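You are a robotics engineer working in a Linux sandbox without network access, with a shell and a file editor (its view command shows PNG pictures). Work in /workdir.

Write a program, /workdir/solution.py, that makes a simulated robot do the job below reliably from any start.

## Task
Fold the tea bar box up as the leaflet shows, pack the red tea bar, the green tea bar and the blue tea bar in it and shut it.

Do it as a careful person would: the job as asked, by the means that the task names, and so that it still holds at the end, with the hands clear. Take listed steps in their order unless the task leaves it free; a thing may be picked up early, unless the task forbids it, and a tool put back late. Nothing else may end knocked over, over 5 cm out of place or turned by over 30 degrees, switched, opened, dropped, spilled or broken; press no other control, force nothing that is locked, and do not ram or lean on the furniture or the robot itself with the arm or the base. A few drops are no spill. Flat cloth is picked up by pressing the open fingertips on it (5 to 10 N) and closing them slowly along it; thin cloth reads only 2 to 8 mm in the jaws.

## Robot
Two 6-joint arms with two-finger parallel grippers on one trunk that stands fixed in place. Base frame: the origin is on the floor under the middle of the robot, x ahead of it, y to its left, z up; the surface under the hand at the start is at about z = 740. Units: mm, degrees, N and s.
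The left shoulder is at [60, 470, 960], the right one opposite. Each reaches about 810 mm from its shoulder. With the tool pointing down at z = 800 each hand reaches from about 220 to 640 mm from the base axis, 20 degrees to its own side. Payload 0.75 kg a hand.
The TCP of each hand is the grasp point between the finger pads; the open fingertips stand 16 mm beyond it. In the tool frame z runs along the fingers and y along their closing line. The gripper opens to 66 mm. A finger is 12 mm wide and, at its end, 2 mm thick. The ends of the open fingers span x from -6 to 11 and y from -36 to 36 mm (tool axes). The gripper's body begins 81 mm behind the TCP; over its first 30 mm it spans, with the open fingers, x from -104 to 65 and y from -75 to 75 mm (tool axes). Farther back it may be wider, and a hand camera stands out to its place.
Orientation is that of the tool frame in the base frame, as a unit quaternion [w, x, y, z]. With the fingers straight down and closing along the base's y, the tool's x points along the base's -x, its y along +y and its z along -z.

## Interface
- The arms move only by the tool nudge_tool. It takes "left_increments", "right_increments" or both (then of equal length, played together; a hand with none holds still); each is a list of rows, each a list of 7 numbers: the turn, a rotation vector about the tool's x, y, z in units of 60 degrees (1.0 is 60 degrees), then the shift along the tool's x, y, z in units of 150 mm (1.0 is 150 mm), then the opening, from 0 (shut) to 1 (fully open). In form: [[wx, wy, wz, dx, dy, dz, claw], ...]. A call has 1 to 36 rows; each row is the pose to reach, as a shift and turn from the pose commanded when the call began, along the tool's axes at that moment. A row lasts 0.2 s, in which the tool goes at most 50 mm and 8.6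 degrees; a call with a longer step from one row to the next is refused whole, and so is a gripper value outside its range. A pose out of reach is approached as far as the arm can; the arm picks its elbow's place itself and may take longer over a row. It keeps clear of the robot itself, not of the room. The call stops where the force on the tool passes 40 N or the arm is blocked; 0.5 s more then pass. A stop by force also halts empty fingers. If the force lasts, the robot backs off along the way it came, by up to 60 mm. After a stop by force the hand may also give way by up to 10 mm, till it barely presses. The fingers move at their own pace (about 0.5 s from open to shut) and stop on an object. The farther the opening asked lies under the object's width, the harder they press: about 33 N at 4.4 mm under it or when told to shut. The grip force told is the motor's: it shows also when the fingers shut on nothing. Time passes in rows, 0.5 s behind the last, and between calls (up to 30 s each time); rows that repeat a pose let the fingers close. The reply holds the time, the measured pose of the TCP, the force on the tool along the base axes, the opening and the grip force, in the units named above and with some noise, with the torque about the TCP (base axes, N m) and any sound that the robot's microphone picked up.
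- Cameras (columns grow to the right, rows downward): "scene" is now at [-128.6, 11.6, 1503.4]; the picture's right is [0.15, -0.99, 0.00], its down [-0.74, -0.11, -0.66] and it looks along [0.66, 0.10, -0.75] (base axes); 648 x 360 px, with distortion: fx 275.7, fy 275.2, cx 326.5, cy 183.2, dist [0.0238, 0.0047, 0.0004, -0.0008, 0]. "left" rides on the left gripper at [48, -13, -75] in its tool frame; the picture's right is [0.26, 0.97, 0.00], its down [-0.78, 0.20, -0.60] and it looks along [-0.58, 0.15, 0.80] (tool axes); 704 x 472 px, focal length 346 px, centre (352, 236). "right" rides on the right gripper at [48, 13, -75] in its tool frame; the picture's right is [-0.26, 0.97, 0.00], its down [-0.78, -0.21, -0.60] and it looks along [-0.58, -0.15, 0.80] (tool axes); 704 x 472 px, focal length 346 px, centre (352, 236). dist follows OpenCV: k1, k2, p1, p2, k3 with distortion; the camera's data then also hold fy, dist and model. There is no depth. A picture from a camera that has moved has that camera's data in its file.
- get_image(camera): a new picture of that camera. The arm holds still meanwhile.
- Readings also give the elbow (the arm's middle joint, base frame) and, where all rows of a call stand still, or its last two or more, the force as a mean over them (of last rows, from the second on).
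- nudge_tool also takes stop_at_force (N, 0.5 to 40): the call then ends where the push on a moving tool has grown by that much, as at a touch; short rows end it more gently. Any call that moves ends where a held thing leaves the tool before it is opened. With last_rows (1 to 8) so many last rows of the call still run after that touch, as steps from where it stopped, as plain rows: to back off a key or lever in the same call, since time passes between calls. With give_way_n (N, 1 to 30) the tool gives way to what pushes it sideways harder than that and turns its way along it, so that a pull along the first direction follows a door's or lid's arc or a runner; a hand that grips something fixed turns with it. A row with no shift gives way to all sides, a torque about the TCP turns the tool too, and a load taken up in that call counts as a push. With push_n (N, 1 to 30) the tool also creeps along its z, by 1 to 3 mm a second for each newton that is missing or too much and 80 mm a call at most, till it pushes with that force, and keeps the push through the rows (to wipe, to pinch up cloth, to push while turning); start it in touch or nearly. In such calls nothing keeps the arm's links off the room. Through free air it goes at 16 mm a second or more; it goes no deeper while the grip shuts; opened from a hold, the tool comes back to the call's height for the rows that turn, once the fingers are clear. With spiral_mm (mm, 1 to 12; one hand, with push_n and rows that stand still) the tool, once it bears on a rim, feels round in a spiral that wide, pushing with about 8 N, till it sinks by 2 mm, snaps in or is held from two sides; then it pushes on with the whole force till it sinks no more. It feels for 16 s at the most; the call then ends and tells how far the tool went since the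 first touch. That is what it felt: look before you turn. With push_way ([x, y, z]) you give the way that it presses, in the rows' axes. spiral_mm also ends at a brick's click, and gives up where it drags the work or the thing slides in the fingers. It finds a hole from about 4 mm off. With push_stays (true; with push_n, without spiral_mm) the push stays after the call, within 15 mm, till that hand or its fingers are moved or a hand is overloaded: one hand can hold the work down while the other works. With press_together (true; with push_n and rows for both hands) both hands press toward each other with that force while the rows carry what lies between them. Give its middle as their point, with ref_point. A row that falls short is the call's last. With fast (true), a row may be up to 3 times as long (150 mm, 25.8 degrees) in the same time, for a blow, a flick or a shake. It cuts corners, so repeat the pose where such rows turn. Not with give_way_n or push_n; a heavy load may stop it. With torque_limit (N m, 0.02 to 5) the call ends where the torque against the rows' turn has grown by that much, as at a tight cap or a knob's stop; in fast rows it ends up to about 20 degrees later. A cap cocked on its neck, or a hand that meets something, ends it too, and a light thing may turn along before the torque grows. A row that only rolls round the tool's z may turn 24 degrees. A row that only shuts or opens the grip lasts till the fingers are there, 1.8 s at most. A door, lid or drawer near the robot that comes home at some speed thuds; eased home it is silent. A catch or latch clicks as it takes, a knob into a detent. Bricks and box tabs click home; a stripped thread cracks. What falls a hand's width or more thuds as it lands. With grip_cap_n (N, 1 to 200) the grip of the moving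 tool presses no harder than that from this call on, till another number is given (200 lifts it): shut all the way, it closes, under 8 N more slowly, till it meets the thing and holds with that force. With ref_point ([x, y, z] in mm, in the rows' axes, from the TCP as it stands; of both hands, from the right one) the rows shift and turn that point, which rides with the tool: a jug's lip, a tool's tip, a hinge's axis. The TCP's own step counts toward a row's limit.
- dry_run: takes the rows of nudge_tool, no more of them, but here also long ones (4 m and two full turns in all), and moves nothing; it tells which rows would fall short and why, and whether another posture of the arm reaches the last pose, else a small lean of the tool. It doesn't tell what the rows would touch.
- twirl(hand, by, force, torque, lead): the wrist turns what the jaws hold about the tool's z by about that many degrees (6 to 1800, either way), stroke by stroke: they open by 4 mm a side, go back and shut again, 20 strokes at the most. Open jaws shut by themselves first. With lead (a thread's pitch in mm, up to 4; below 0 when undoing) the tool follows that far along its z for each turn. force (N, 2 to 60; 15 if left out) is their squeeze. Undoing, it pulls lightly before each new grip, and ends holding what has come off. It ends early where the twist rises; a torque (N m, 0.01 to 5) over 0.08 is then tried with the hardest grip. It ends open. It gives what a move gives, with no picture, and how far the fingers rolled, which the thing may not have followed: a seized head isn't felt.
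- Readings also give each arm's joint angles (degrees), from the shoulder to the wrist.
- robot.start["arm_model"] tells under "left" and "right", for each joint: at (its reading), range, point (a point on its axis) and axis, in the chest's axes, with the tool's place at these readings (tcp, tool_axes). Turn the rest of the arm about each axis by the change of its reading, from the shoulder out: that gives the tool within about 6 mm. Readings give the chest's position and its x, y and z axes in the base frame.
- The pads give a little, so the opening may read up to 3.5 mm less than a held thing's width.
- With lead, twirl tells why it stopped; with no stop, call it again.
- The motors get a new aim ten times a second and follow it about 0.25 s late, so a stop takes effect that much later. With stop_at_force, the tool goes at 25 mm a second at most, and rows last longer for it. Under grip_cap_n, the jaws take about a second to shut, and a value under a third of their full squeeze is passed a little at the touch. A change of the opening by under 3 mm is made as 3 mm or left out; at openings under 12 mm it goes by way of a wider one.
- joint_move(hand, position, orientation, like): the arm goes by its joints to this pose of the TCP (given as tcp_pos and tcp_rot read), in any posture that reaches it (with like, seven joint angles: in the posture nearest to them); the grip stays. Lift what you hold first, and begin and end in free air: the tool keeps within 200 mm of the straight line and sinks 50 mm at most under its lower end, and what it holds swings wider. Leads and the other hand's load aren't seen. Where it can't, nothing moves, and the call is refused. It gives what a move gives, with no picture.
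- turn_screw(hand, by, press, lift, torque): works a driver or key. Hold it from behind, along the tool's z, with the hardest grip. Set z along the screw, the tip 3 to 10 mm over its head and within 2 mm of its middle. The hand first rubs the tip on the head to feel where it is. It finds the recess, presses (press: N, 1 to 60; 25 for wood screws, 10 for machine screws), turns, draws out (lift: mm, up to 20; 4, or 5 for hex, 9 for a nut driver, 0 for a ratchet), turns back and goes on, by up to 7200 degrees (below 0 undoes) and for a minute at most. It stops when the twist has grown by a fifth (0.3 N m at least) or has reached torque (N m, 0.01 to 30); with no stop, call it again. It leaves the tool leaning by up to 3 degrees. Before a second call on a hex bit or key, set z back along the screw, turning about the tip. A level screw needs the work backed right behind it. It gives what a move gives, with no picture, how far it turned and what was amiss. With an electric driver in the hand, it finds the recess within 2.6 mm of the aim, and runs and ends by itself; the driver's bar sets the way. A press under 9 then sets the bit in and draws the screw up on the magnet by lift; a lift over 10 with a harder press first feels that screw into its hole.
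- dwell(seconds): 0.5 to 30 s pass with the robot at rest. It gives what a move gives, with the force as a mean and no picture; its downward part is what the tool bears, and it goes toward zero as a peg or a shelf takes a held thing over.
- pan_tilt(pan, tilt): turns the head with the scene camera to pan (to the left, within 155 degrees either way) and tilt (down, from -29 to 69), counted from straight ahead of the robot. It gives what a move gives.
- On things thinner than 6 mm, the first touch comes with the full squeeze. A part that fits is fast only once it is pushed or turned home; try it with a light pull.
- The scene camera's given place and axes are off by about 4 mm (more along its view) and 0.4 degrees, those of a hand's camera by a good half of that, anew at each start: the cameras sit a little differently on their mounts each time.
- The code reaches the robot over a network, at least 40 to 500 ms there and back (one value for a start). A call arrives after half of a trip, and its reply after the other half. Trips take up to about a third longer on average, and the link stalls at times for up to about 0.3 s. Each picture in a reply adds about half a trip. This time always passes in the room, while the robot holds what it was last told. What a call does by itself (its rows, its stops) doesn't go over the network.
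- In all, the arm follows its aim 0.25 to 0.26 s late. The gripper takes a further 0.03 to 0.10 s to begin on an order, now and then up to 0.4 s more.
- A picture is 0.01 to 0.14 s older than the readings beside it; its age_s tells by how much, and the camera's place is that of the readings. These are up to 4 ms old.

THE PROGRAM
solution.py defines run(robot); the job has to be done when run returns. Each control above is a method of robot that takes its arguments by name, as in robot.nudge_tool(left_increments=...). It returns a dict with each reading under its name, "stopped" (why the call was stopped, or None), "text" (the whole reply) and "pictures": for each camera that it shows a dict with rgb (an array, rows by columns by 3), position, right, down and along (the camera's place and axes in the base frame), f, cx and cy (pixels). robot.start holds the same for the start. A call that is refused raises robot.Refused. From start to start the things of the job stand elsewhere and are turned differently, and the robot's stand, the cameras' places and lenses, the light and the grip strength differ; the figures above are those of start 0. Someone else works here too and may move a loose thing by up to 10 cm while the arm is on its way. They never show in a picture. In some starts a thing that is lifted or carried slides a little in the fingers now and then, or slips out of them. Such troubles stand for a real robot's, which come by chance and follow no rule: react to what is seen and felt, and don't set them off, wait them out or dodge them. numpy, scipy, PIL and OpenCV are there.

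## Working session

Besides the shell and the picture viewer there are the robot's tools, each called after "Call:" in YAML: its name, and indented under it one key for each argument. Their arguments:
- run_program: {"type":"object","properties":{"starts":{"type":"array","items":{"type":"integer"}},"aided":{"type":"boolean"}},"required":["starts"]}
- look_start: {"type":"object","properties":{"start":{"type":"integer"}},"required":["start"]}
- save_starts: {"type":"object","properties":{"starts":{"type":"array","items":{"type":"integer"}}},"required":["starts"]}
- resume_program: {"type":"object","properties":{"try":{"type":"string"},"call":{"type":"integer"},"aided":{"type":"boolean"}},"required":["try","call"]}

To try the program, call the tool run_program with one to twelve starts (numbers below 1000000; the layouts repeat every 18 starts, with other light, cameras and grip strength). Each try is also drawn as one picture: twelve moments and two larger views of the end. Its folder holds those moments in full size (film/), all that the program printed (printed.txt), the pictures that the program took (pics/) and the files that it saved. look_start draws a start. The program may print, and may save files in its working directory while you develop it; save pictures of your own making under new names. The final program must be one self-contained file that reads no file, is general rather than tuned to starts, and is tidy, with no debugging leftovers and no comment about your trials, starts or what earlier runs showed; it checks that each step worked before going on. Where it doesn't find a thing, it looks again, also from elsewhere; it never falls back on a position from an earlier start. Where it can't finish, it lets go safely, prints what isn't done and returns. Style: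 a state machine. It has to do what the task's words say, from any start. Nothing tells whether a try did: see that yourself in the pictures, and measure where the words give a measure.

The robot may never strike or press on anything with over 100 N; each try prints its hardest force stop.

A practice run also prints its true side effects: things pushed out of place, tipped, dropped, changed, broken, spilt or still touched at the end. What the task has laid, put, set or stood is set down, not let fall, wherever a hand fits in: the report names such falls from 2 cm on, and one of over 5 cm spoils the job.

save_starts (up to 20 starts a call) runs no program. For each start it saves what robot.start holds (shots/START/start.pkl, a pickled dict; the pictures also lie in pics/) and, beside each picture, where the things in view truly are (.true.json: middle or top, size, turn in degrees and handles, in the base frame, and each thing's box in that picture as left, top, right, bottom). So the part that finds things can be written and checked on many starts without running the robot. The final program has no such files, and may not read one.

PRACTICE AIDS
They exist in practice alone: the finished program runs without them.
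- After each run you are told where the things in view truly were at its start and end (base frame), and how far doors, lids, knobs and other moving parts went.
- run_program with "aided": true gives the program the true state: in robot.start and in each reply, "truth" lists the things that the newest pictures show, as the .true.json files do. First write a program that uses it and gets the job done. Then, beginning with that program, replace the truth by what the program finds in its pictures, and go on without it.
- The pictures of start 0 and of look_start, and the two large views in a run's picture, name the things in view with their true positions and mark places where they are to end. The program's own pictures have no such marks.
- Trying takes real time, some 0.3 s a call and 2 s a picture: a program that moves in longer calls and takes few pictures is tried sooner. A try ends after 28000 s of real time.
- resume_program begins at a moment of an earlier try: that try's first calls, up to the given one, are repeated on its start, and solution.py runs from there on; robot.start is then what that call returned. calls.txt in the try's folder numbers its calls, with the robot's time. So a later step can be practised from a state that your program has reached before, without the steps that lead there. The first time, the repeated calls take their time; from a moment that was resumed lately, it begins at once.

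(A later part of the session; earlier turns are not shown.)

```bash
cd /workdir; for s in 216 218 225 227 229 230 231 233 217 220 222 226; do echo "== $s"; grep -n "STATE\|TROUBLE\|shut:" runs/073_start$s/printed.txt | tail -8 | cut -c1-200; done | head -120; cat dev/wrap.py; cat dev/l.sh
```

```text
== 216
2:shut: the lid has not stayed shut
3:shut: the lid has not stayed shut
4:shut: the lid has not stayed shut
5:shut: the lid has not stayed shut
== 218
== 225
== 227
== 229
== 230
2:shut: the lid has not stayed shut
3:shut: the lid has not stayed shut
4:shut: the lid has not stayed shut
5:shut: the lid has not stayed shut
6:shut: the lid has not stayed shut
7:shut: the left hand can't reach [427. -49. 801.]
== 231
== 233
2:shut: the lid has not stayed shut
== 217
== 220
2:shut: the lid has not stayed shut
== 222
== 226

# ---------------- development wrapper: logging only
import pickle, sys, traceback
from scipy.optimize import least_squares
np.set_printoptions(precision=1, suppress=True, linewidth=200)
LOG=open('log.txt','w'); JQ=open('jq.txt','w')
def log(*a): print(*a,file=LOG,flush=True)
NM={'left side':'near side','right side':'far side','left front ear':'near front ear','right front ear':'far front ear','left back ear':'near back ear','right back ear':'far back ear','left lid wing':'near wing','right lid wing':'far wing','lid flap':'flap'}
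def short(k): return ''.join(w[0] for w in k.split()).upper()+('g' if 'wing' in k else '')
def truth(r): return {NM.get(n,n):t for t in r.get('truth',[]) for n in [t['name'].replace('tea bar box ','')]}
def true_place(T):
    K=[k for k in ('near side','far side','front wall','back wall') if k in T]; b=T['tea bar box']; c=np.array(b['centre'],float)
    A=np.array([(0,0)]+[PANELS[k].hinge for k in K],float); B=np.array([c[:2]]+[T[k]['pivot'][:2] for k in K])
    return least_squares(lambda x:np.r_[((A@turn(Z*x[2])[:2,:2].T+x[:2])-B).ravel(),x[2]-b['yaw']],[c[0],c[1],b['yaw']]).x
def iv(v): return '('+','.join(f'{x:.0f}' if abs(x)>=.5 else '0' for x in v)+')'
RANGE=[[-175.0, 175.0], [-104.0, 70.0], [0.0, 0.0], [2.0, 178.0], [-175.0, 175.0], [-105.0, 126.0], [-175.0, 175.0]]
class Counted:
    def __init__(s,robot):
        s.r=robot; s.n=0; s.Refused=robot.Refused; s.start=dict(robot.start); s.start.setdefault('arm_model',{h:{'range':RANGE} for h in HANDS}); s.last=s.start; s.scene=s.start
        if STATE:
            d=pickle.loads(STATE); s.start={**d['reading'],**s.start,'pictures':dict.fromkeys(('scene',*HANDS),dict(position=[0,0,0],right=X,down=Y,along=Z))}; s.last=s.scene=s.start
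    def __getattr__(s,k):
        def f(**a):
            s.n+=1; t=s.last.get('time',0); s.last=getattr(s.r,k)(**a); s.last.setdefault('time',t)
            if a.get('camera')=='scene': s.scene=s.last
            return s.last
        return f
J=[None]; LAST={}; SEEN=[]
def where():
    f=sys._getframe(2); out=[]
    while f:
        n=f.f_code.co_name
        if n not in('play','go','send','w_send','w_play','w_rf','report','run','w_state','<module>','w_inspect') and f.f_globals is globals(): out.append(n)
        f=f.f_back
    return '/'.join(out[:3][::-1])
def changes(r):
    T=truth(r); s=''
    for k in PANELS:
        if k in T and abs(T[k]['now']-LAST.get(k,0))>=1.5: LAST[k]=T[k]['now']; s+=f" {short(k)}={LAST[k]:.0f}"
    if 'tea bar box' in T:
        b=T['tea bar box']; p=vec(*b['centre'],b['yaw'],b['tilt'] or 0)
        if abs(p-LAST.get('box',0)).max()>=2: LAST['box']=p; s+=' box'+iv(p)
    for t in r.get('truth',[]):
        if t['name']=='tea bar':
            p=vec(*t['centre'],t['yaw'],t['tilt'] or 0)
            if not any(abs(p-o).max()<3 for o in LAST.setdefault('bars',[])): LAST['bars'].append(p); s+=' bar'+iv(p)
    return s
_send=Mover.send
def w_send(self,steps,**o):
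    n=self.robot.n; q0={h:self.arms[h].q.copy() for h in steps}
    try: return _send(self,steps,**o)
    finally: report(self,steps,q0)
def report(self,steps,q0):
    job=J[0]; r=self.reply; s=''; stop=r['stopped']
    inv=job.box.pose.inverse() if job.box else Pose()
    for h,a in self.arms.items():
        if h in steps or 'lever' in where(): s+=f" {h[0].upper()}{iv(inv@(a.pose@(TIP*Z)))} e{iv(inv.R@a.miss)} F{iv(inv.R@a.force)} w{a.width:.0f}"
    if 'settle' in where() or where().endswith('approach'):
        for h in steps: a=self.arms[h]; print('JQ',self.robot.n,h,where().endswith('settle'),*np.round(np.r_[a.q-a.aim,a.q-q0[h],a.way,a.lag.ravel(),a.q],3),file=JQ,flush=True)
    extra=[l for l in r['text'].split('\n') if any(k in l for k in('sound','short','hear','click','slip'))]
    log(f"{r['time']:.0f} #{self.robot.n} {where()}{s} |{changes(r)}",f'STOP {stop[:90]}' if stop else '',*extra)
Mover.send=w_send
_rec=Mover.recover
def w_rec(self,stop):
    log('  REC',stop[:150]); return _rec(self,stop)
Mover.recover=w_rec
def compare(box,tag):
    r=J[0].robot.scene; T=truth(r); s=''
    if 'tea bar box' in T: s+=' err'+str(box.place-true_place(T))
    for k,v in box.angles.items():
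        t=T[k]['now'] if k in T else None
        if abs(v)>2 or t and abs(t)>2: s+=f" {short(k)}={v:.0f}"+(f"/{t:.0f}" if t is not None else '')
    log(f"{J[0].robot.last['time']:.0f} #{J[0].robot.n} SEE {tag} {box.place}{s}")
_inspect=Eyes.inspect
def w_inspect(self,box,folds=(),hands=(),shapes=()):
    before=(box.place.copy(),dict(box.angles)); n=self.robot.n
    try: views=_inspect(self,box,folds,hands,shapes)
    finally: compare(box,where())
    T=truth(self.robot.scene)
    SEEN.append(dict(n=n,before=before,after=(box.place.copy(),dict(box.angles)),folds=list(folds),truth=self.robot.scene.get('truth'),views=[(name,v.pose.p,v.pose.R,v.focal,v.centre,v.distortion,v.camera.tint) for name,v in zip(('scene',*hands),views)]))
    pickle.dump(SEEN,open('seen.pkl','wb'))
    if HELP:
        for k in box.angles:
            t=T[k]['now'] if k in T else box.angles[k]
            if abs(box.angles[k]-t)>6: log('  OVERRIDE',k,round(box.angles[k]),round(t)); box.angles[k]=t
    return views
Eyes.inspect=w_inspect
_cal=Eyes.calibrate
def w_cal(self,box,views):
    try: _cal(self,box,views)
    finally:
        compare(box,'calibrate'); blank=Box(box.place)
        for h,c in self.cameras.items():
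            m=[abs(misses([v.trace(blank,5)])) for v in views if v.camera is c]
            log('  CAL',h,c.arm.offset if c.arm else '',c.mount,[(int((x<1.5).sum()),len(x),round(float(np.mean(np.minimum(x,2))),2)) for x in m if len(x)])
Eyes.calibrate=w_cal
_fb=Eyes.find_bar
def w_fb(self,colour,views):
    bar=_fb(self,colour,views); B=[t for t in self.robot.last.get('truth',[]) if t['name']=='tea bar']; s=''
    if bar and B:
        t=min(B,key=lambda t:np.hypot(*(bar.place[:2]-t['centre'][:2]))); e=bar.place-[*t['centre'][:2],t['yaw']]; e[2]=(e[2]+90)%180-90; s='err'+iv(e)
    log(f'  BAR {colour}',bar and iv(bar.place),bar and 'in box '+iv(J[0].box.pose.inverse()@bar.pose.p),s); return bar
Eyes.find_bar=w_fb
_cf=Eyes.confirm
def w_cf(self,bar,hand):
    old=bar.place.copy(); r=_cf(self,bar,hand); log('  CONFIRM',bar.colour,r,bar.place-old); return r
Eyes.confirm=w_cf
_print=print
def print(*a,**k):
    _print(*a,**k)
    if 'file' not in k: _print('!!',*a,file=LOG,flush=True)
class Stop(Exception): pass
ARM=('adrift','lag','way','opening','push','strain','aim','offset')
def wrap_state(name):
    f=getattr(Job,name)
    def w_state(s):
        log(f"{s.robot.last['time']:.0f} #{s.robot.n} STATE {name}")
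        if s.box: pickle.dump(dict(state=name,holder=s.hands.holder,n=s.robot.n,arms={h:({k:getattr(a,k) for k in ARM},a.command.p,a.command.R) for h,a in s.arms.items()},reading={k:v for k,v in s.hands.reply.items() if k not in('pictures','truth')},cams={k:(c.mount,c.tint,c.seat and (c.seat.p,c.seat.R)) for k,c in s.eyes.cameras.items()},box=(s.box.place,s.box.angles),clutter=np.packbits(s.hands.clutter),job={k:v for k,v in s.__dict__.items() if k not in('robot','hands','arms','eyes','box','troubles','doubted')}),open(f'state{s.robot.n}.pkl','wb'))
        if name==STOP or s.failures[name]>=MAXFAIL: raise Stop
        return f(s)
    setattr(Job,name,w_state)
for _n in('survey','clear_table','place_blank','sides','front_ears','back_ears','front_wall','wings','flap','back_wall','pack','shut'): wrap_state(_n)
def run(robot):
    s=J[0]=Job(Counted(robot)); state='survey'
    if STATE:
        d=pickle.loads(STATE); state=d['state']; s.robot.n=d['n']; s.hands.holder=d['holder']; s.box=Box(*d['box']); s.__dict__.update(d['job'])
        s.hands.clutter=np.unpackbits(d['clutter'])[:s.hands.clutter.size].reshape(s.hands.clutter.shape)
        for h,(a,p,R) in d['arms'].items(): s.arms[h].__dict__.update(a,command=Pose(p,R))
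        for k,(m,t,e) in d['cams'].items(): c=s.eyes.cameras[k]; c.mount,c.tint,c.seat=m,t,e and Pose(*e)
    try: s.run(state)
    except Stop: pass
    except Exception: log('!! CRASH',traceback.format_exc())
    log(f"{s.robot.last['time']:.0f} #{s.robot.n} END")
    compare(s.box,'end') if s.box and s.eyes.look('scene') else 0
#!/bin/sh
# l.sh RUN_start FROM [N] : log from a pattern on, without trims
sed -n "/$2/,\$p" /workdir/runs/$1/log.txt | grep -v -E "settle|let_go|aside/travel|park/travel" | sed -E 's/^[0-9]+ #//; s/ [a-z_]+\/([a-z_]+\/[a-z_]+) / \1 /; s/,741,|,742,/,/; s/ \| *$//' | cut -c1-${W:-170} | head -${3:-40}
```

```bash
cd /workdir; cat src/a_motion.py src/d_hands.py
```

```text
"""Folds the tea bar box, packs the three tea bars in it and shuts it.

The program fits a model of the box to its pictures. That tells where the box lies, how far each crease is folded
and, at the outset, by how much the arms and cameras are off. A state machine (Job) takes the box through the
leaflet's steps, looks at it after each, and repeats a step that has not worked. Lengths are in mm, angles in degrees.
"""
import re
from collections import Counter, namedtuple
from contextlib import suppress

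import cv2
import numpy as np
from scipy.ndimage import binary_fill_holes, gaussian_filter1d
from scipy.spatial.transform import Rotation

HANDS = ("left", "right")
TABLE_Z = 740.0
X, Y, Z = np.eye(3)
FULL_OPENING = 66.0
TIP = 16.0


class Trouble(Exception):
    """A step did not go as it should."""


class OutOfReach(Trouble):
    def __init__(self, hand, pose):
        super().__init__(f"the {hand} hand can't reach {np.round(pose.p)}")


# ------------------------------------------------------------------ poses

def vec(*v):
    return np.array(v, float)


def unit(v):
    v = np.asarray(v, float)
    return v / np.linalg.norm(v)


def sin(degrees):
    return np.sin(np.radians(degrees))


def cos(degrees):
    return np.cos(np.radians(degrees))


def heading(degrees):
    return vec(cos(degrees), sin(degrees))


def turn(v):
    """Rotation matrix of a rotation vector given in degrees."""
    x, y, z = v
    a = (x * x + y * y + z * z) ** 0.5
    if a < 1e-10:
        return np.eye(3)
    k = np.array([[0, -z, y], [z, 0, -x], [-y, x, 0]]) / a
    return np.eye(3) + sin(a) * k + (1 - cos(a)) * k @ k


def turn_of(R):
    """Rotation vector, in degrees, of a rotation matrix."""
    return np.degrees(cv2.Rodrigues(np.ascontiguousarray(R))[0].ravel()) if np.trace(R) < 2.99 \
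        else np.degrees([R[2, 1] - R[1, 2], R[0, 2] - R[2, 0], R[1, 0] - R[0, 1]]) / 2


class Pose:
    """A rigid placement."""

    def __init__(self, p=(0, 0, 0), R=None):
        self.p = np.array(p, float)
        self.R = np.eye(3) if R is None else R

    def __matmul__(self, other):
        if isinstance(other, Pose):
            return Pose(self.p + self.R @ other.p, self.R @ other.R)
        return np.asarray(other, float) @ self.R.T + self.p

    def inverse(self):
        return Pose(-self.R.T @ self.p, self.R.T)

    def shifted(self, d):
        return Pose(self.p + d, self.R)


def tool_axes(along, closing):
    """Tool orientation with the fingers along one direction and the closing line nearest to another."""
    z = unit(along)
    y = unit(closing - z * np.dot(closing, z))
    return np.array([np.cross(y, z), y, z]).T


def lying(place, height=TABLE_Z):
    """The frame of a thing that lies flat at a place given as x, y and yaw."""
    return Pose([*place[:2], height], turn(Z * place[2]))


# ------------------------------------------------------------------ arms

Step = namedtuple("Step", "q way command opening")


class Arm:
    """Kinematics of one arm, with its calibration and its joints' sag and friction."""

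    JOINTS = [0, 1, 3, 4, 5, 6]
    EASY = np.array([45, 40, 60, 0, 70, 50])  # a posture in the middle of the work
    GIVE = np.array([0.5, 0.2, 0.25, 1.2, 0.35, 0.0])  # degrees per N m

    def __init__(self, start, hand):
        self.hand = hand
        self.side = s = 1 if hand == "left" else -1
        self.range = np.array(start["arm_model"][hand]["range"])[self.JOINTS]
        self.points = np.array([[60, 470 * s, 912], [60, 470 * s, 960], [119.55, 470 * s, 1260],
                                [119.55, 470 * s, 1460], [119.55, 470 * s, 1560], [119.55, 470 * s, 1664.7]])
        self.axes = np.array([-s * Z, Y, Y, -s * Z, Y, -s * Z])
        self.tcp = vec(119.55, 470 * s, 1759.75)
        self.offset = np.zeros(6)
        self.lag = np.zeros((2, 6))
        self.opening = FULL_OPENING
        self.push = np.zeros(3)
        self.strain = np.zeros(6)
        self.take_reading(start)
        self.lose_track()

    def lose_track(self):
        """After a stop the commanded pose is not known: this guesses it from the readings."""
        self.aim, self.way, self.adrift = self.q.copy(), np.zeros(6), True
        self.command = self.command_for(self.q, self.way, -self.force)

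    def forward(self, q, jacobian=False):
        R, t = np.eye(3), np.zeros(3)
        points, axes = np.empty((6, 3)), np.empty((6, 3))
        for i in range(6):
            points[i], axes[i] = R @ self.points[i] + t, R @ self.axes[i]
            R = R @ turn(self.axes[i] * q[i])
            t = points[i] - R @ self.points[i]
        pose = Pose(R @ self.tcp + t, R)
        if jacobian:
            return pose, np.r_[np.radians(np.cross(axes, pose.p - points).T), axes.T]
        return pose

    def inverse(self, pose, near, margin=1.5):
        """The joint angles for a pose that lie nearest to the given ones, or None if it is out of reach."""
        s, upper, fore, crook = self.side, np.hypot(59.55, 300), 300.0, np.degrees(np.arctan2(59.55, 300))
        x, y, z = pose.p - 199.75 * pose.R[:, 2] - self.points[1]
        bend = (x * x + y * y + z * z - upper ** 2 - fore ** 2) / (2 * upper * fore)
        if abs(bend) > 0.997:
            return None
        bend = np.degrees(np.arccos(bend))
        waist = np.degrees(np.arctan2(y, x))
        lean = np.degrees(np.arctan2(np.hypot(x, y), z) - np.arctan2(fore * sin(bend), upper + fore * cos(bend)))
        M = (turn(Z * waist) @ turn(Y * (lean + bend))).T @ pose.R
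        best = None
        for flip in (1, -1):
            wrist = np.degrees([-s * np.arctan2(flip * M[1, 2], flip * M[0, 2]),
                                flip * np.arccos(np.clip(M[2, 2], -1, 1)),
                                -s * np.arctan2(flip * M[2, 1], -flip * M[2, 0])])
            q = np.r_[-s * waist, lean - crook, bend + crook, wrist]
            if (q > self.range[:, 0] + margin).all() and (q < self.range[:, 1] - margin).all():
                if best is None or abs(q - near).sum() < abs(best - near).sum():
                    best = q
        return best

    def take_reading(self, reply):
        q = np.array(reply[self.hand + "_joint angles"])[self.JOINTS]
        now, J = self.forward(q, True)
        self.q = q + J[:3].T @ np.linalg.solve(J[:3] @ J[:3].T + 4 * np.eye(3), reply[self.hand + "_tcp_pos"] - now.p)
        self.force = np.array(reply[self.hand + "_force"])
        self.width = reply[self.hand + "_grip_width"]

    @property
    def pose(self):
        """Where the tool truly is."""
        return self.forward(self.q + self.offset)

    @property
    def target(self):
        """Where the tool is meant to be."""
        return self.forward(self.aim + self.offset)

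    @property
    def miss(self):
        """From where the fingertips are meant to be to where they are."""
        return self.pose @ (TIP * Z) - self.target @ (TIP * Z)

    def expected_lag(self, q, way):
        """By how much the joints come to rest off their command after moving the given ways."""
        reach = np.hypot(*(self.forward(q).p - self.points[0])[:2]) / 550
        sag = vec(0, 1.22 * reach, 0.55, 0.05, 0.15, 0)
        band = vec(0.28, 0.76 * reach ** 0.5, 0.45, 0.15, 0.15, 0.25)
        return sag - band * way + self.lag[0] * (1 - way) / 2 + self.lag[1] * (1 + way) / 2

    def learn_lag(self, before):
        """Corrects the expected lag by what was left over after a move through free air."""
        rest = self.q - self.aim
        for j in range(6):
            if (self.q[j] - before[j]) * self.way[j] > 0.1 and abs(rest[j]) < 1.5:
                self.lag[int(self.way[j] > 0), j] += (0.5 if j < 3 else 0.3) * rest[j]

    def command_for(self, q, way, push):
        """The pose to command so that the joints come to rest at q and the fingertips press with that push."""
        pose, J = self.forward(q, True)
        torque = (np.degrees(J[:3].T @ push) + J[3:].T @ np.cross(TIP * pose.R[:, 2], push)) / 1000
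        return self.forward(q - self.expected_lag(q, way) + self.GIVE * torque + self.strain)

    def steps(self, poses, openings, pushes=None):
        """The steps that take the tool through true poses."""
        q, way, height, steps, first = self.aim, self.way.copy(), self.target.p[2], [], None
        for pose, opening, self.push in zip(poses, openings, pushes or [self.push] * len(poses)):
            new = self.inverse(pose, q + self.offset)
            if new is None or abs(new - self.offset - q).max() > 60:
                raise OutOfReach(self.hand, pose)
            new -= self.offset
            way = np.where(abs(new - q) > 0.01, np.sign(new - q), way)
            if self.push[2] < -1 and pose.p[2] < height + 1.5:
                way = np.where(abs(new - q) > 0.03, way, 0) * [1, 0, 1, 1, 1, 1] + [0, 1, 0, 0, 0, 0]
            q, height = new, pose.p[2]
            first = first or Step(self.aim, way, self.command_for(self.aim, way, self.push), self.opening)
            steps.append(Step(q, way, self.command_for(q, way, self.push), float(opening)))
        return [first] + steps

    def row(self, step):
        move = self.command.inverse() @ step.command
        return [*(turn_of(move.R) / 60).tolist(), *(move.p / 150).tolist(), step.opening / FULL_OPENING]


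def blend(a, b, t, pivot=0 * Z):
    """The pose at the share t of the way from a to b, with the tool point `pivot` going in a straight line."""
    R = turn(turn_of(b.R @ a.R.T) * t) @ a.R
    return Pose((a @ pivot) * (1 - t) + (b @ pivot) * t - R @ pivot, R)


def between(a, b, mm, degrees, pivot=0 * Z):
    """Evenly spaced poses from a to b, without a."""
    way = max(np.linalg.norm(b @ pivot - a @ pivot), np.linalg.norm(b.p - a.p))
    n = int(max(1, np.ceil(way / mm), np.ceil(np.linalg.norm(turn_of(b.R @ a.R.T)) / degrees)))
    return [blend(a, b, k / n, pivot) for k in range(1, n + 1)]


class Mover:
    """Plays paths of true tool poses on the robot."""

    def __init__(self, robot):
        self.robot = robot
        self.reply = robot.start
        self.clicks = 0
        self.holder = None
        self.carrying = False
        self.arms = {hand: Arm(robot.start, hand) for hand in HANDS}

    def note(self, reply):
        self.reply = reply
        self.clicks += reply["text"].count("click")
        for arm in self.arms.values():
            arm.take_reading(reply)

    def wait(self, seconds):
        self.note(self.robot.dwell(seconds=seconds))

    def jump(self, hand, pose):
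        """Goes to a pose by the joints, which also makes the commanded pose known."""
        arm = self.arms[hand]
        q = arm.inverse(pose, Arm.EASY)
        if q is None:
            raise OutOfReach(hand, pose)
        q -= arm.offset
        way = np.where(abs(q - arm.q) > 0.3, np.sign(q - arm.q), 0)
        command = arm.forward(q - arm.expected_lag(q, way))
        x, y, z, w = Rotation.from_matrix(command.R).as_quat()
        self.note(self.robot.joint_move(hand=hand, position=command.p.tolist(), orientation=[w, x, y, z],
                                        like=np.insert(q, 2, 0).tolist()))
        arm.aim, arm.way, arm.command, arm.adrift = q, way, command, False

    def within_limits(self, steps, fast):
        """Splits the steps that are too long for one row."""
        limits = (120, 24) if fast else (47, 8.2)
        fine = {hand: [] for hand in steps}
        last = {hand: self.arms[hand].command for hand in steps}
        for row in zip(*steps.values()):
            row = dict(zip(steps, row))
            parts = max(len(between(last[hand], step.command, *limits)) for hand, step in row.items())
            for hand, step in row.items():
                fine[hand] += [step._replace(command=blend(last[hand], step.command, k / parts))
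                               for k in range(1, parts + 1)]
                last[hand] = step.command
        return fine

    def send(self, steps, **options):
        """Plays the steps of each hand, one a row; returns False if it ended because a carried thing left the jaws."""
        count = max(map(len, steps.values()))
        steps = {hand: path + path[-1:] * (count - len(path)) for hand, path in steps.items()}
        while all(steps.values()):
            steps = self.within_limits(steps, options.get("fast"))
            part = {hand: path[:36] for hand, path in steps.items()}
            rows = {hand + "_increments": [self.arms[hand].row(step) for step in part[hand]] for hand in part}
            self.note(self.robot.nudge_tool(**rows, **options))
            for hand in part:
                arm = self.arms[hand]
                arm.aim, arm.way, arm.command, arm.opening = part[hand][-1]
            stop, played = self.reply["stopped"] or ("out of reach" in self.reply["text"] and "out of reach"), 36
            if stop:
                self.recover(stop)
                if self.carrying:
                    return False
                played = int((re.findall(r"row (\d+)", stop) or [1])[0])
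            steps = {hand: path[played:] for hand, path in steps.items()}
        return True

    def recover(self, stop):
        """A stop ends the commands of both arms. After a harmless one, the hand that holds down presses again."""
        holds = {hand: arm.target for hand, arm in self.arms.items() if hand == self.holder}
        for arm in self.arms.values():
            arm.lose_track()
        if "held" not in stop:
            raise Trouble(stop)
        for hand, pose in holds.items():
            self.play(hand, [pose])

    def play(self, hand, poses, openings=None, pushes=None, free=False, **options):
        """Plays one pose a row; the hand that holds the work down braces it against the other's pushes."""
        arm, before = self.arms[hand], self.arms[hand].q
        openings = np.broadcast_to(arm.opening if openings is None else openings, len(poses))
        steps = {hand: arm.steps(poses, openings, pushes)}
        if self.holder not in (None, hand):
            other = self.arms[self.holder]
            braces = [vec(*-0.45 * push[:2], other.push[2]) for push in pushes or [arm.push] * len(poses)]
            if any((brace != other.push).any() for brace in braces):
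                steps[other.hand] = other.steps([other.target] * len(poses), [other.opening] * len(poses), braces)
        done = self.send(steps, **options)
        if free and done and not arm.adrift:
            arm.learn_lag(before)
        return done

    def settle(self, hand, within):
        """Trims a free hand onto its target, joint by joint."""
        arm = self.arms[hand]
        for _ in range(4):
            if np.linalg.norm(arm.miss) < within:
                return
            miss = arm.aim - arm.q
            way = np.where(abs(miss) > [0.06, 0.06, 0.08, 0.18, 0.18, 0.4], np.sign(miss), 0)
            self.send({hand: [Step(arm.aim, way, arm.command_for(arm.aim, way, arm.push), arm.opening)]})
            for j in np.flatnonzero(way):
                arm.lag[int(way[j] > 0), j] += 0.8 * np.clip(arm.q[j] - arm.aim[j], -0.5, 0.5)

    def stiffen(self, hand, limit):
        """Makes up for what a load has bent the joints by, as long as the force stays under the limit."""
        arm = self.arms[hand]
        if np.linalg.norm(arm.force) < limit:
            arm.strain = arm.strain + 0.8 * np.clip(arm.aim - arm.q, -1.2, 1.2)

    def go(self, hand, *poses, mm=30, degrees=7, opening=None, **options):
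        """Takes a hand through the poses on straight lines."""
        rows = [self.arms[hand].target]
        for pose in poses:
            rows += between(rows[-1], pose, mm, degrees, TIP * Z)
        return self.play(hand, rows[1:], opening, **options)


# ------------------------------------------------------------------ moves

PLATFORM = vec(165, 850)  # x and z of the front edge of the robot's own platform
BODY = np.array([(x, y, -77) for x in (-32, 27) for y in (-75, 75)]
                + [(-104, y, -95) for y in (-26, 26)] + [(65, y, -66) for y in (-26, 26)], float)
PAD_X, PAD_HALF_WIDTH = 2.5, 6.0


def leaning(closing, x=0.0, y=0.0):
    """Tool orientation with the hand leaning toward +x and +y by those angles."""
    return tool_axes(-vec(sin(x) / cos(x), sin(y) / cos(y), 1), closing)


def fingertip(point, normal, axes, opening=0.0, finger=0):
    """The tool pose in which one fingertip (+1 or -1) or both (0) rest on a plane at a point."""
    middle = vec(PAD_X, finger * (opening / 2 + 1), TIP)
    half = vec(PAD_HALF_WIDTH, 1 if finger else opening / 2 + 2, 0)
    return Pose(point + normal * (abs(normal @ axes) @ half) - axes @ middle, axes)


class Across:
    """Tool poses that close across a crease, given by where a pad's end is, out from the crease and above it."""

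    def __init__(self, frame, closing):
        self.frame = frame
        self.out = frame.R[:, 0]
        self.sense = 1 if self.out @ closing < 0 else -1

    def __call__(self, point, tilt, opening=0.0, outer=False, lean=0.0):
        """A tilt above 0 leans the hand in over the crease, a lean above 0 along it to the robot's left."""
        R = turn(-X * lean * np.sign(self.frame.R[1, 1])) @ tool_axes([sin(tilt), 0, -cos(tilt)], -self.sense * X)
        pad = vec(PAD_X, self.sense * opening / (-2 if outer else 2), TIP)
        return self.frame @ Pose(vec(point[0], 0, point[1] + PAD_HALF_WIDTH * abs(sin(lean))) - R @ pad, R)

    def split(self, v):
        """A vector's parts out from the crease and up."""
        return (v @ self.frame.R)[[0, 2]]

    def towards(self, angle):
        """The direction of a panel that is folded by that angle."""
        return cos(angle) * self.out + sin(angle) * self.frame.R[:, 2]


class Hands(Mover):
    """The moves that the job's steps are made of."""

    def __init__(self, robot):
        super().__init__(robot)
        self.clutter = np.zeros(PLAN.shape[:2], np.uint8)

    def awkwardness(self, hand, pose):
        """What speaks against a pose; infinite if the arm can't well take it or the hand has no room there."""
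        q = self.arms[hand].inverse(pose, Arm.EASY)
        body = pose @ BODY
        gap = np.linalg.norm(np.maximum(body[:, [0, 2]] - PLATFORM, 0), axis=1).min()
        if q is None or q[2] < 30 or q[4] < 14 or abs(q[5]) > 160 or gap < 18 or body[:, 2].min() < TABLE_Z + 22:
            return np.inf
        cells = (body[None, :, :2] - PLAN[0, 0, :2])[..., ::-1] / PLAN_STEP
        return abs(q[5] - Arm.EASY[5]) / 20 + 2 * max(0, 46 - q[2]) + 10 * sample(self.clutter, cells).sum()

    def route(self, hand, *poses):
        """Rows through free air: the fingertips go straight, and the hand turns as its joints do."""
        arm = self.arms[hand]
        rows, q = [arm.target], arm.aim + arm.offset
        for pose in poses:
            new, tips = arm.inverse(pose, Arm.EASY), (rows[-1] @ (TIP * Z), pose @ (TIP * Z))
            if new is None:
                raise OutOfReach(hand, pose)
            count = int(max(np.linalg.norm(tips[1] - tips[0]) / 50, abs(new - q).max() / 15)) + 1
            for t in np.arange(1, count + 1) / count:
                straight = arm.forward(q + (new - q) * t)
                row = straight.shifted(tips[0] + (tips[1] - tips[0]) * t - straight @ (TIP * Z))
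                rows.append(straight if arm.inverse(row, q) is None else row)
            rows.append(pose)
            q = new
        return rows[1:]

    def anchor(self, hand):
        """In free air, makes the commanded pose known again after a stop."""
        if self.arms[hand].adrift:
            self.jump(hand, self.arms[hand].target)

    def travel(self, hand, *poses, opening=None):
        self.anchor(hand)
        self.play(hand, self.route(hand, *poses), opening, free=True, fast=True)

    def approach(self, hand, pose, opening, back=60 * Z, via=(), within=2.0):
        """Comes to a pose from where `back` points, and trims the hand onto it."""
        self.anchor(hand)
        above, near = pose.shifted(back), pose.shifted(6 * unit(back))
        rows = self.route(hand, *via, above) + between(above, near, 25, 8) + between(near, pose, 4, 8)
        self.play(hand, rows, opening, free=True, fast=True)
        if np.linalg.norm(self.arms[hand].miss) > 12:
            raise Trouble(f"the {hand} hand met something on its way")
        self.settle(hand, within)

    def press(self, hand, pose, force, opening, above=60, via=()):
        """Sets the fingertips down and keeps them pressing."""
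        arm = self.arms[hand]
        self.approach(hand, pose.shifted(5 * Z), opening, above * Z, via, 3)
        self.play(hand, [pose.shifted(z * Z) for z in (2.5, 0, -2, -1, 0)],
                  pushes=[-share * force * Z for share in (0, 0, 0, 0.4, 0.8)])
        for _ in range(3):
            missing = force - arm.force[2]
            if abs(arm.miss[2]) > 6:
                raise Trouble(f"the {hand} hand did not touch down where it should")
            if abs(missing) < 3.5:
                break
            arm.push = arm.push - np.clip(0.8 * missing, -0.3 * force, 0.5 * force) * Z
            self.go(hand, pose)

    def lift(self, hand, height=75):
        """Stops pressing and takes the fingertips straight up to that height over the table."""
        arm = self.arms[hand]
        arm.push, arm.strain = np.zeros(3), np.zeros(6)
        if hand == self.holder:
            self.holder = None
        rise = TABLE_Z + height - (arm.target @ (TIP * Z))[2]
        if rise > 4:
            self.go(hand, arm.target.shifted(2 * Z), arm.target.shifted(rise * Z))

    def set_down(self, hand):
        """Lowers what a hand carries till it rests on something."""
        arm, self.carrying = self.arms[hand], False
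        height = (arm.target @ (TIP * Z))[2] - TABLE_Z
        with suppress(Trouble):
            self.go(hand, arm.target.shifted((4 - height) * Z), mm=5, stop_at_force=8)

    def insist(self, hand, within, limit):
        """Works against a load till the hand is on its target or the force has reached the limit."""
        arm = self.arms[hand]
        for _ in range(3):
            if np.linalg.norm(arm.miss) < within or np.linalg.norm(arm.force) > limit:
                break
            self.stiffen(hand, limit)
            self.play(hand, [arm.target])

    def follow(self, hand, poses, openings, chunk=3, within=2.5, limit=24):
        """Follows a path against a load, a few poses at a time."""
        openings = np.broadcast_to(openings, len(poses))
        for k in range(0, len(poses), chunk):
            self.play(hand, poses[k:k + chunk], openings[k:k + chunk])
            self.insist(hand, within, limit)
        self.arms[hand].strain = np.zeros(6)

    def drag_path(self, hand, thing, spots, goal, opening):
        """The easiest path on which the fingertips take a thing to the goal by one of its spots, or None."""
        move = goal - thing.place
        count = int(np.hypot(*move[:2]) / 18 + abs(move[2]) / 4) + 3
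        frames = [lying(place) for place in np.linspace(thing.place, goal, count)]
        touches = [(abs(lean) / 2 + 20 * rank, fingertip(spot, Z, turn(Z * yaw) @ leaning(Y, lean), opening))
                   for rank, spot in enumerate(spots) for yaw in range(0, 360, 30)
                   for lean in (-44, -37, -28, -15, 0, 15, 28, 37)]
        costs = [cost + sum(self.awkwardness(hand, frame @ touch) for frame in (frames[0], frames[-1]))
                 for cost, touch in touches]
        return [frame @ touches[np.argmin(costs)][1] for frame in frames] if min(costs) < np.inf else None

    def drag(self, paths, opening, force):
        """Presses the hands down at the start of their paths and slides what lies under them along."""
        steps = {}
        for hand, path in paths.items():
            if path is None:
                raise Trouble(f"the {hand} hand can't get at the thing")
            self.press(hand, path[0], force, opening)
        for hand, path in paths.items():
            arm, way = self.arms[hand], path[-1].p - path[0].p
            friction = 0.25 * force * way / max(np.linalg.norm(way), 20)
            steps[hand] = arm.steps(path[1:], [opening] * len(path), [arm.push + friction] * len(path))
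        self.send(steps)
        for hand in paths:
            self.insist(hand, 4, 25)
        for hand in paths:
            self.lift(hand, 90)

    def lever(self, hand, across, length, top, force, tilt, opening, via=()):
        """Pushes a pad against the edge of a low panel, lifts the panel by that friction up to the angle `top` and
        lets it down again. Returns whether the pad has stayed on the edge."""
        arm, out = self.arms[hand], across.out

        def at(angle, clear=0.0):
            return across(length * heading(angle) + [clear, 2 * sin(-tilt)], tilt, opening, outer=True)

        def caught(angle):
            return arm.force @ across.towards(angle) > 0.3 * force

        self.press(hand, at(0, 6), 14, opening, 15 if np.linalg.norm(arm.target.p - at(0).p) < 70 else 60, via)
        down, push = arm.push, 1.2 * force
        self.play(hand, [at(0, 4), at(0, 2)] + [at(0)] * 4,
                  pushes=[weight * down - share * push * out
                          for weight, share in zip((1, 1, 1, 1, 0.7, 0.45), (0.4, 0.8, 1, 1, 1, 1))])
        if caught(0):
            push += 1.2 * np.clip(force - arm.force @ out, -4, 8)
            angles = np.linspace(0, top, int(top / 8) + 2)[1:]
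            self.play(hand, [at(0)] + [at(a) for a in angles],
                      pushes=[-push * out] + [-push * cos(a) * out - Z * max(0, force * sin(a) - 5) for a in angles])
        arm.push = np.zeros(3)
        if caught(top):
            self.play(hand, [at(top), at(top - 8, 7), at(top - 18, 10), at(18, 10)])
            return True
        over = at(90, (arm.pose.p - at(90).p) @ out).shifted(10 * Z)
        self.play(hand, [over, over, at(90, length + 6).shifted(10 * Z)])
        return False
```

```bash
cd /workdir; for s in 216 230 233 220 217 226; do echo "== $s"; W=190 dev/l.sh 073_start$s "STATE shut" 21; done
```

```text
== 216
421 STATE shut
422 SEE shut/lid_angle [382.8 -52.6  -1. ] err[1.1 0.8 0. ] FW=90 WT=79/80 IW=100/98 BW=42/40 L=8/10 F=54/55 NS=88/89 NFE=87 NBE=93 NWg=93/91 FS=89/89 FFE=83 FBE=103/98 FWg=90/88
423 tuck_lid/approach R(6,-74,32) e(3,0,0) F(-1,-1,2) w0
425 tuck_lid/approach L(1,248,111) e(-2,3,-3) F(0,0,1) w0
426 shut/tuck_lid L(4,197,102) e(2,1,-2) F(-2,1,1) w0
427 shut/tuck_lid L(2,49,53) e(-1,2,-1) F(-1,1,3) w64 | BW=91 L=64 box(382,-56,-1,0) bar(336,-52,752,-92,0) bar(434,-55,752,88,0) bar(382,-55,752,88,0) 
428 tuck_lid/insist L(2,49,52) e(-1,2,-2) F(-2,1,3) w64
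429 tuck_lid/insist L(2,49,52) e(-1,1,-2) F(-2,2,2) w64
430 tuck_lid/insist L(2,48,52) e(0,1,-2) F(-1,2,2) w64
431 shut/tuck_lid R(3,-79,98) e(0,-2,-3) F(-1,-1,0) w0
436 tuck_lid/together L(1,47,51) e(-1,0,-2) F(-1,4,2) w64 R(3,-57,76) e(1,2,3) F(-2,-6,2) w0 | BW=85 L=76 F=88 
439 tuck_lid/together L(2,43,52) e(-1,-2,2) F(-4,8,8) w64 R(6,-63,57) e(3,-2,2) F(-2,-7,2) w0 | BW=90 L=73 F=95 
442 tuck_lid/together L(6,39,55) e(4,-4,8) F(-5,7,16) w64 R(4,-71,54) e(1,-1,0) F(2,2,-2) w0 | box(386,-60,-1,0) bar(340,-55,752,-92,0) bar(438,-59,752,87,0) bar(386,-58,752,88,0) 
445 shut/tuck_lid R(4,-102,57) e(2,0,-1) F(2,1,-2) w0
446 shut/press_lid L(7,38,57) e(5,-4,12) F(-5,8,19) w64
447 shut/press_lid L(8,37,59) e(6,-5,17) F(-6,9,22) w64 | box(388,-63,-1,0) bar(342,-58,752,-92,0) bar(440,-62,752,88,0) bar(388,-62,752,88,0) 
448 shut/press_lid L(4,48,59) e(1,0,0) F(3,-3,0) w64 | BW=86 L=78 F=88 
449 shut/press_lid L(2,108,117) e(-1,1,-2) F(2,-2,0) w64 | BW=56 L=47 F=56 
453 SEE shut/lid_angle [388.2 -63.5  -1.3] err[ 0.6 -0.7 -0.1] FW=90/89 WT=79/82 IW=100/98 BW=48/51 L=46/44 F=56/56 NS=88/89 NFE=87 NBE=93 NWg=93/91 FS=89/89 FFE=83 FBE=103 FWg=90/88
!! shut: the lid has not stayed shut
457 STATE shut
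== 230
409 STATE shut
410 SEE shut/lid_angle [383.3 -50.8   2.4] err[-3.5 -1.6 -0.2] FW=90/90 WT=79/80 IW=100/99 BW=40/42 L=3/0 F=53/52 NS=84/90 NFE=86 NBE=93 NWg=107/90 FS=92/91 FFE=88 FBE=91 FWg=89/88
411 tuck_lid/approach R(2,-75,31) e(0,-1,-1) F(-2,-1,1) w0
413 tuck_lid/approach L(1,257,104) e(-1,0,2) F(1,0,-0) w0
414 shut/tuck_lid L(2,208,93) e(-1,1,0) F(-1,2,1) w0
415 shut/tuck_lid L(4,49,55) e(2,1,0) F(-1,2,4) w62 | BW=91 L=62 box(386,-52,3,0) bar(339,-54,752,-87,0) bar(385,-52,752,-87,0) 
416 shut/tuck_lid R(-2,-78,96) e(-4,-1,-5) F(-2,-1,0) w0
421 tuck_lid/together L(1,49,50) e(-2,1,-4) F(-1,4,1) w64 R(3,-56,75) e(0,2,2) F(-2,-5,3) w0 | BW=85 L=76 F=85 FBE=90 box(386,-49,3,0) 
424 tuck_lid/together L(1,49,49) e(-2,2,-4) F(-1,3,3) w65 R(4,-55,75) e(2,2,2) F(-2,-5,2) w0 | bar(338,-51,752,-87,0) 
425 tuck_lid/together L(0,50,48) e(-2,3,-5) F(0,3,1) w65 R(6,-54,76) e(3,2,4) F(-2,-5,2) w0 | box(386,-47,3,0) 
426 tuck_lid/together L(3,51,50) e(1,6,0) F(-5,13,12) w64 R(8,-54,72) e(6,4,17) F(-10,-15,20) w0 | WT=92 IW=88 L=79 F=82 box(388,-46,3,0) bar(439,-41,752,-88,0) 
429 tuck_lid/together L(6,44,54) e(4,1,7) F(-3,9,17) w64 R(7,-65,63) e(4,1,9) F(0,1,0) w0 | WT=94 IW=85 BW=91 L=74 F=88 box(391,-50,3,0) bar(442,-45,752,-88,0) bar(390,-50,752,-87,0) 
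432 shut/tuck_lid R(4,-101,58) e(1,0,0) F(2,1,-2) w0
433 shut/press_lid L(5,45,44) e(2,2,-1) F(0,2,8) w65 | L=86 F=34 
434 shut/press_lid L(5,45,45) e(2,3,2) F(-2,6,14) w64 | F=21 
435 shut/press_lid L(5,45,45) e(2,3,3) F(-3,7,18) w64 | L=88 F=12 
436 shut/press_lid L(3,48,57) e(1,1,-1) F(3,-4,0) w64 | BW=87 L=80 F=29 
437 shut/press_lid L(3,108,115) e(1,0,-3) F(2,-3,-0) w64 | BW=55 L=52 
441 SEE shut/lid_angle [385.2 -51.5   2.2] err[-5.2 -1.7 -0.6] FW=91/89 WT=79/94 IW=100/85 BW=51/52 L=50/50 F=39/29 NS=83/90 NFE=86 NBE=93 NWg=107/90 FS=92/91 FFE=88 FBE=91 FWg=89/88
!! shut: the lid has not stayed shut
445 STATE shut
== 233
440 STATE shut
441 SEE shut/lid_angle [379.1 -48.5  -0.6] err[ 0.5 -0.1 -0.1] FW=89/89 WT=79/80 IW=100/99 BW=39/41 L=3/2 F=50/50 NS=85/89 NFE=90 NBE=94/91 NWg=92/90 FS=88/89 FFE=88 FBE=92 FWg=88/87
442 tuck_lid/approach R(5,-73,34) e(2,1,2) F(-2,-1,2) w0
444 tuck_lid/approach L(3,257,102) e(1,-1,1) F(0,-1,1) w0
445 shut/tuck_lid L(4,208,92) e(2,-1,1) F(-1,1,1) w0
446 shut/tuck_lid L(5,49,55) e(2,1,1) F(-1,3,2) w62 | BW=91 L=60 box(379,-52,-1,0) bar(327,-50,752,89,0) bar(427,-52,752,-92,0) bar(378,-51,752,88,0) 
447 tuck_lid/insist L(4,49,55) e(2,1,0) F(0,3,3) w62
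448 tuck_lid/insist L(4,49,53) e(2,1,-1) F(1,1,4) w62 | L=63 
449 tuck_lid/insist L(2,47,54) e(0,0,0) F(1,0,2) w64
450 shut/tuck_lid R(0,-75,97) e(-2,2,-4) F(0,-1,0) w0 | F=52 
455 tuck_lid/together L(-3,46,49) e(-5,-1,-4) F(-1,4,2) w64 R(5,-57,75) e(2,2,3) F(-2,-6,3) w0 | BW=85 L=76 F=88 NBE=89 FBE=89 
458 tuck_lid/together L(-3,43,51) e(-5,-2,1) F(-4,8,9) w64 R(8,-64,57) e(6,-3,2) F(-1,-7,2) w0 | BW=91 L=73 F=92 box(378,-50,0,0) 
461 tuck_lid/together L(1,40,55) e(-1,-3,8) F(-3,7,16) w64 R(3,-70,54) e(0,-1,-1) F(1,2,-1) w0 | IW=98 NBE=91 FBE=91 box(382,-54,0,0) bar(329,-53,752,89,0) bar(430,-55,752,-92,0) bar(381,-54
464 shut/tuck_lid R(3,-103,57) e(0,-1,-1) F(2,1,-3) w0
465 shut/press_lid L(2,39,57) e(0,-4,12) F(-4,8,19) w64 | F=91 box(383,-56,0,0) 
466 shut/press_lid L(3,38,59) e(0,-5,16) F(-5,8,22) w64 | box(384,-58,0,0) bar(331,-56,752,89,0) bar(432,-58,752,-92,0) bar(382,-58,752,88,0) 
467 shut/press_lid L(2,46,59) e(-1,-1,0) F(2,-3,1) w64 | BW=87 L=76 F=51 
468 shut/press_lid L(3,107,117) e(1,0,-2) F(2,-2,0) w64 | BW=57 L=45 NBE=89 FBE=89 
472 SEE shut/lid_angle [383.3 -56.4   0.3] err[-0.3  2.   0.6] FW=89/89 WT=79/81 IW=100/98 BW=45/51 L=48/41 F=53/51 NS=84/89 NFE=89 NBE=94 NWg=92/90 FS=88/89 FFE=88 FBE=92 FWg=88/87
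!! shut: the lid has not stayed shut
476 STATE shut
== 220
372 STATE shut
373 SEE shut/lid_angle [386.8 -50.8   2. ] err[ 2.8 -0.5 -1.1] FW=86 WT=79/81 IW=100/98 BW=39/41 F=52/52 NS=86/89 NFE=89 NBE=93 NWg=92/91 FS=88/90 FFE=86 FBE=92 FWg=93/93
374 tuck_lid/approach R(6,-74,34) e(4,1,2) F(-1,-1,2) w0
376 tuck_lid/approach L(4,261,98) e(1,1,0) F(0,0,1) w0
377 shut/tuck_lid L(2,211,89) e(0,0,1) F(0,0,2) w0
378 shut/tuck_lid L(5,50,55) e(3,2,1) F(-1,2,2) w63 | BW=91 L=60 box(384,-54,3,0) bar(333,-55,752,91,0) bar(433,-49,752,-89,0) bar(386,-54,752,-89,0) 
379 tuck_lid/insist L(4,49,54) e(1,1,0) F(0,2,2) w62 | L=62 
380 tuck_lid/insist L(4,49,53) e(1,1,-1) F(-1,2,2) w62
381 shut/tuck_lid R(1,-77,96) e(-1,0,-4) F(-1,0,0) w0
386 tuck_lid/together L(0,47,49) e(-3,0,-5) F(-1,4,2) w62 R(8,-58,76) e(5,1,3) F(-2,-5,2) w0 | BW=85 L=77 F=84 box(384,-52,2,0) 
389 tuck_lid/together L(0,47,48) e(-3,0,-5) F(-1,4,1) w63 R(8,-57,75) e(5,0,3) F(-1,-8,3) w0
390 tuck_lid/together L(0,47,48) e(-3,0,-5) F(-1,4,3) w63 R(10,-57,75) e(7,-1,3) F(-1,-8,4) w0
391 tuck_lid/together L(0,44,52) e(-2,-1,2) F(-6,11,9) w62 R(13,-65,55) e(10,-7,1) F(-3,-11,4) w0 | BW=91 L=73 F=91 
394 tuck_lid/together L(6,42,55) e(3,-2,8) F(-4,11,17) w64 R(5,-68,55) e(2,-2,1) F(1,-1,-1) w0 | F=93 box(389,-55,3,0) bar(338,-57,752,91,0) bar(438,-51,752,-89,0) bar(391,-55,752,-88,0) 
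397 shut/tuck_lid R(2,-101,59) e(0,0,1) F(2,0,-2) w0
398 shut/press_lid L(7,40,57) e(4,-3,12) F(-3,8,18) w64 | F=91 box(391,-58,3,0) bar(392,-58,752,-88,0) 
399 shut/press_lid L(8,38,59) e(5,-4,16) F(-5,9,22) w64 | box(392,-60,3,0) bar(340,-61,752,91,0) bar(440,-55,752,-89,0) 
400 shut/press_lid L(4,47,58) e(1,0,-1) F(2,-4,1) w64 | BW=87 L=77 F=52 
401 shut/press_lid L(3,106,116) e(1,-1,-3) F(3,-3,-1) w64 | BW=56 L=47 
405 SEE shut/lid_angle [395.8 -60.5   2.1] err[ 4.2  0.3 -0.7] FW=87/89 WT=79/82 IW=100/97 BW=50/51 L=46/44 F=52/52 NS=86/89 NFE=89 NBE=93 NWg=92/90 FS=88/90 FFE=86 FBE=92 FWg=93/93
!! shut: the lid has not stayed shut
== 217
371 STATE shut
372 SEE shut/lid_angle [384.  -51.3   1.3] err[-1.6  1.1  0.2] FW=92/89 WT=79/80 IW=100/99 BW=39/41 L=3/0 F=53/52 NS=88/89 NFE=89 NBE=93 NWg=90/90 FS=91/89 FFE=88 FBE=98/99 FWg=90/88
373 tuck_lid/approach R(3,-76,31) e(1,-2,-1) F(-1,-1,1) w0
377 tuck_lid/approach L(3,260,100) e(0,0,0) F(0,0,1) w0
378 shut/tuck_lid L(3,211,89) e(1,1,-1) F(-2,1,1) w0
379 shut/tuck_lid L(4,50,54) e(2,2,0) F(-1,1,3) w62 | BW=91 L=62 
380 tuck_lid/insist L(4,50,54) e(2,2,0) F(0,2,3) w62
381 tuck_lid/insist L(4,49,53) e(2,2,-1) F(-1,3,2) w62 | L=64 
382 tuck_lid/insist L(3,49,52) e(1,1,-2) F(-1,2,2) w62
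383 shut/tuck_lid R(-1,-77,98) e(-3,1,-2) F(-1,-1,0) w0
387 tuck_lid/together L(-1,47,51) e(-3,0,-2) F(-3,6,3) w62 R(5,-60,74) e(2,-1,1) F(-1,-5,3) w0 | BW=88 L=72 F=93 box(384,-53,2,0) bar(386,-79,774,92,33) 
390 tuck_lid/together L(-1,47,51) e(-3,0,-3) F(0,6,5) w62 R(5,-57,72) e(3,-2,0) F(-1,-6,2) w0 | F=100 bar(386,-72,752,92,0) 
391 tuck_lid/together L(-1,47,51) e(-3,0,-3) F(-1,6,6) w62 R(6,-56,72) e(3,-2,-1) F(-1,-7,1) w0 | F=105 
392 tuck_lid/together L(0,46,47) e(-3,1,-4) F(-3,9,6) w62 R(5,-58,53) e(3,-2,-1) F(-2,-6,0) w0 | L=82 F=107 FBE=92 
395 tuck_lid/together L(0,44,43) e(-2,0,-4) F(-1,4,6) w64 R(2,-64,54) e(0,0,-1) F(2,1,-1) w0 | BW=89 L=86 F=93 FBE=90 
398 shut/tuck_lid R(3,-102,57) e(0,-1,-1) F(1,1,-1) w0
399 shut/press_lid L(1,42,45) e(-2,0,0) F(-4,6,11) w64 | FBE=92 
400 shut/press_lid L(2,40,47) e(0,-2,5) F(-3,8,15) w64 | F=95 box(386,-56,2,0) bar(339,-56,752,91,0) 
401 shut/press_lid L(2,41,48) e(0,-2,6) F(-4,7,20) w64
402 shut/press_lid L(2,48,55) e(0,1,-2) F(3,-4,-1) w64 | BW=87 L=88 F=90 bar(436,-51,752,-89,0) bar(388,-75,752,91,0) 
403 shut/press_lid L(1,107,117) e(-1,0,-1) F(1,-3,0) w64
== 226
374 STATE shut
375 SEE shut/lid_angle [388.3 -49.5   2.2] err[ 1.3  1.9 -0.1] FW=91/89 WT=79/80 IW=100/99 BW=39/42 L=3/0 F=56/54 NS=86/90 NFE=87 NBE=93 NWg=92/91 FS=91/90 FFE=90 FBE=92 FWg=92/92
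376 tuck_lid/approach R(5,-75,33) e(3,-1,1) F(-3,-1,2) w0
379 tuck_lid/approach L(3,259,101) e(0,0,1) F(0,0,2) w0
380 shut/tuck_lid L(2,210,90) e(-1,1,-1) F(-2,1,1) w0
381 shut/tuck_lid L(4,50,54) e(2,2,0) F(-2,1,4) w63 | BW=91 L=62 box(387,-54,2,0) bar(438,-46,752,-89,0) 
382 tuck_lid/insist L(4,50,53) e(2,2,-1) F(-1,3,3) w63
383 tuck_lid/insist L(4,49,52) e(1,1,-2) F(0,1,2) w62 | L=64 
384 tuck_lid/insist L(2,49,53) e(-1,1,-1) F(-1,3,3) w62
385 shut/tuck_lid R(0,-76,96) e(-3,1,-4) F(-1,0,-1) w0
389 tuck_lid/together L(-2,47,50) e(-5,0,-3) F(-2,4,2) w63 R(6,-58,76) e(4,0,3) F(-2,-5,2) w0 | BW=85 L=76 F=89 FBE=89 
392 tuck_lid/together L(-2,47,50) e(-5,-1,-4) F(-1,4,4) w63 R(6,-58,75) e(4,-1,3) F(-3,-7,2) w0 | F=92 
393 tuck_lid/together L(-2,47,50) e(-5,-1,-4) F(-1,4,3) w63 R(7,-57,75) e(4,-2,3) F(-1,-6,2) w0 | F=94 
394 tuck_lid/together L(-2,46,45) e(-5,1,-5) F(-2,5,4) w63 R(5,-59,55) e(2,-1,1) F(-3,-6,1) w0 | IW=98 L=84 box(387,-52,2,0) 
397 tuck_lid/together L(-3,46,38) e(-5,3,-9) F(0,2,3) w63 R(3,-67,53) e(1,-1,-2) F(2,1,-1) w0 | BW=87 L=94 F=85 NWg=90 FWg=90 box(387,-50,3,0) 
400 shut/tuck_lid R(3,-102,56) e(0,-1,-2) F(3,1,-1) w0
401 shut/press_lid L(-2,46,39) e(-5,3,-6) F(-2,5,6) w62
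402 shut/press_lid L(-2,44,41) e(-5,2,-2) F(-4,7,13) w62 | BW=91 L=92 F=88 
403 shut/press_lid L(-2,44,42) e(-5,2,0) F(-4,8,17) w62
404 shut/press_lid L(0,49,53) e(-3,2,-5) F(2,-3,-1) w62 | BW=87 L=95 F=84 box(388,-53,2,0) 
405 shut/press_lid L(1,107,115) e(-2,0,-3) F(3,-3,-1) w62
```

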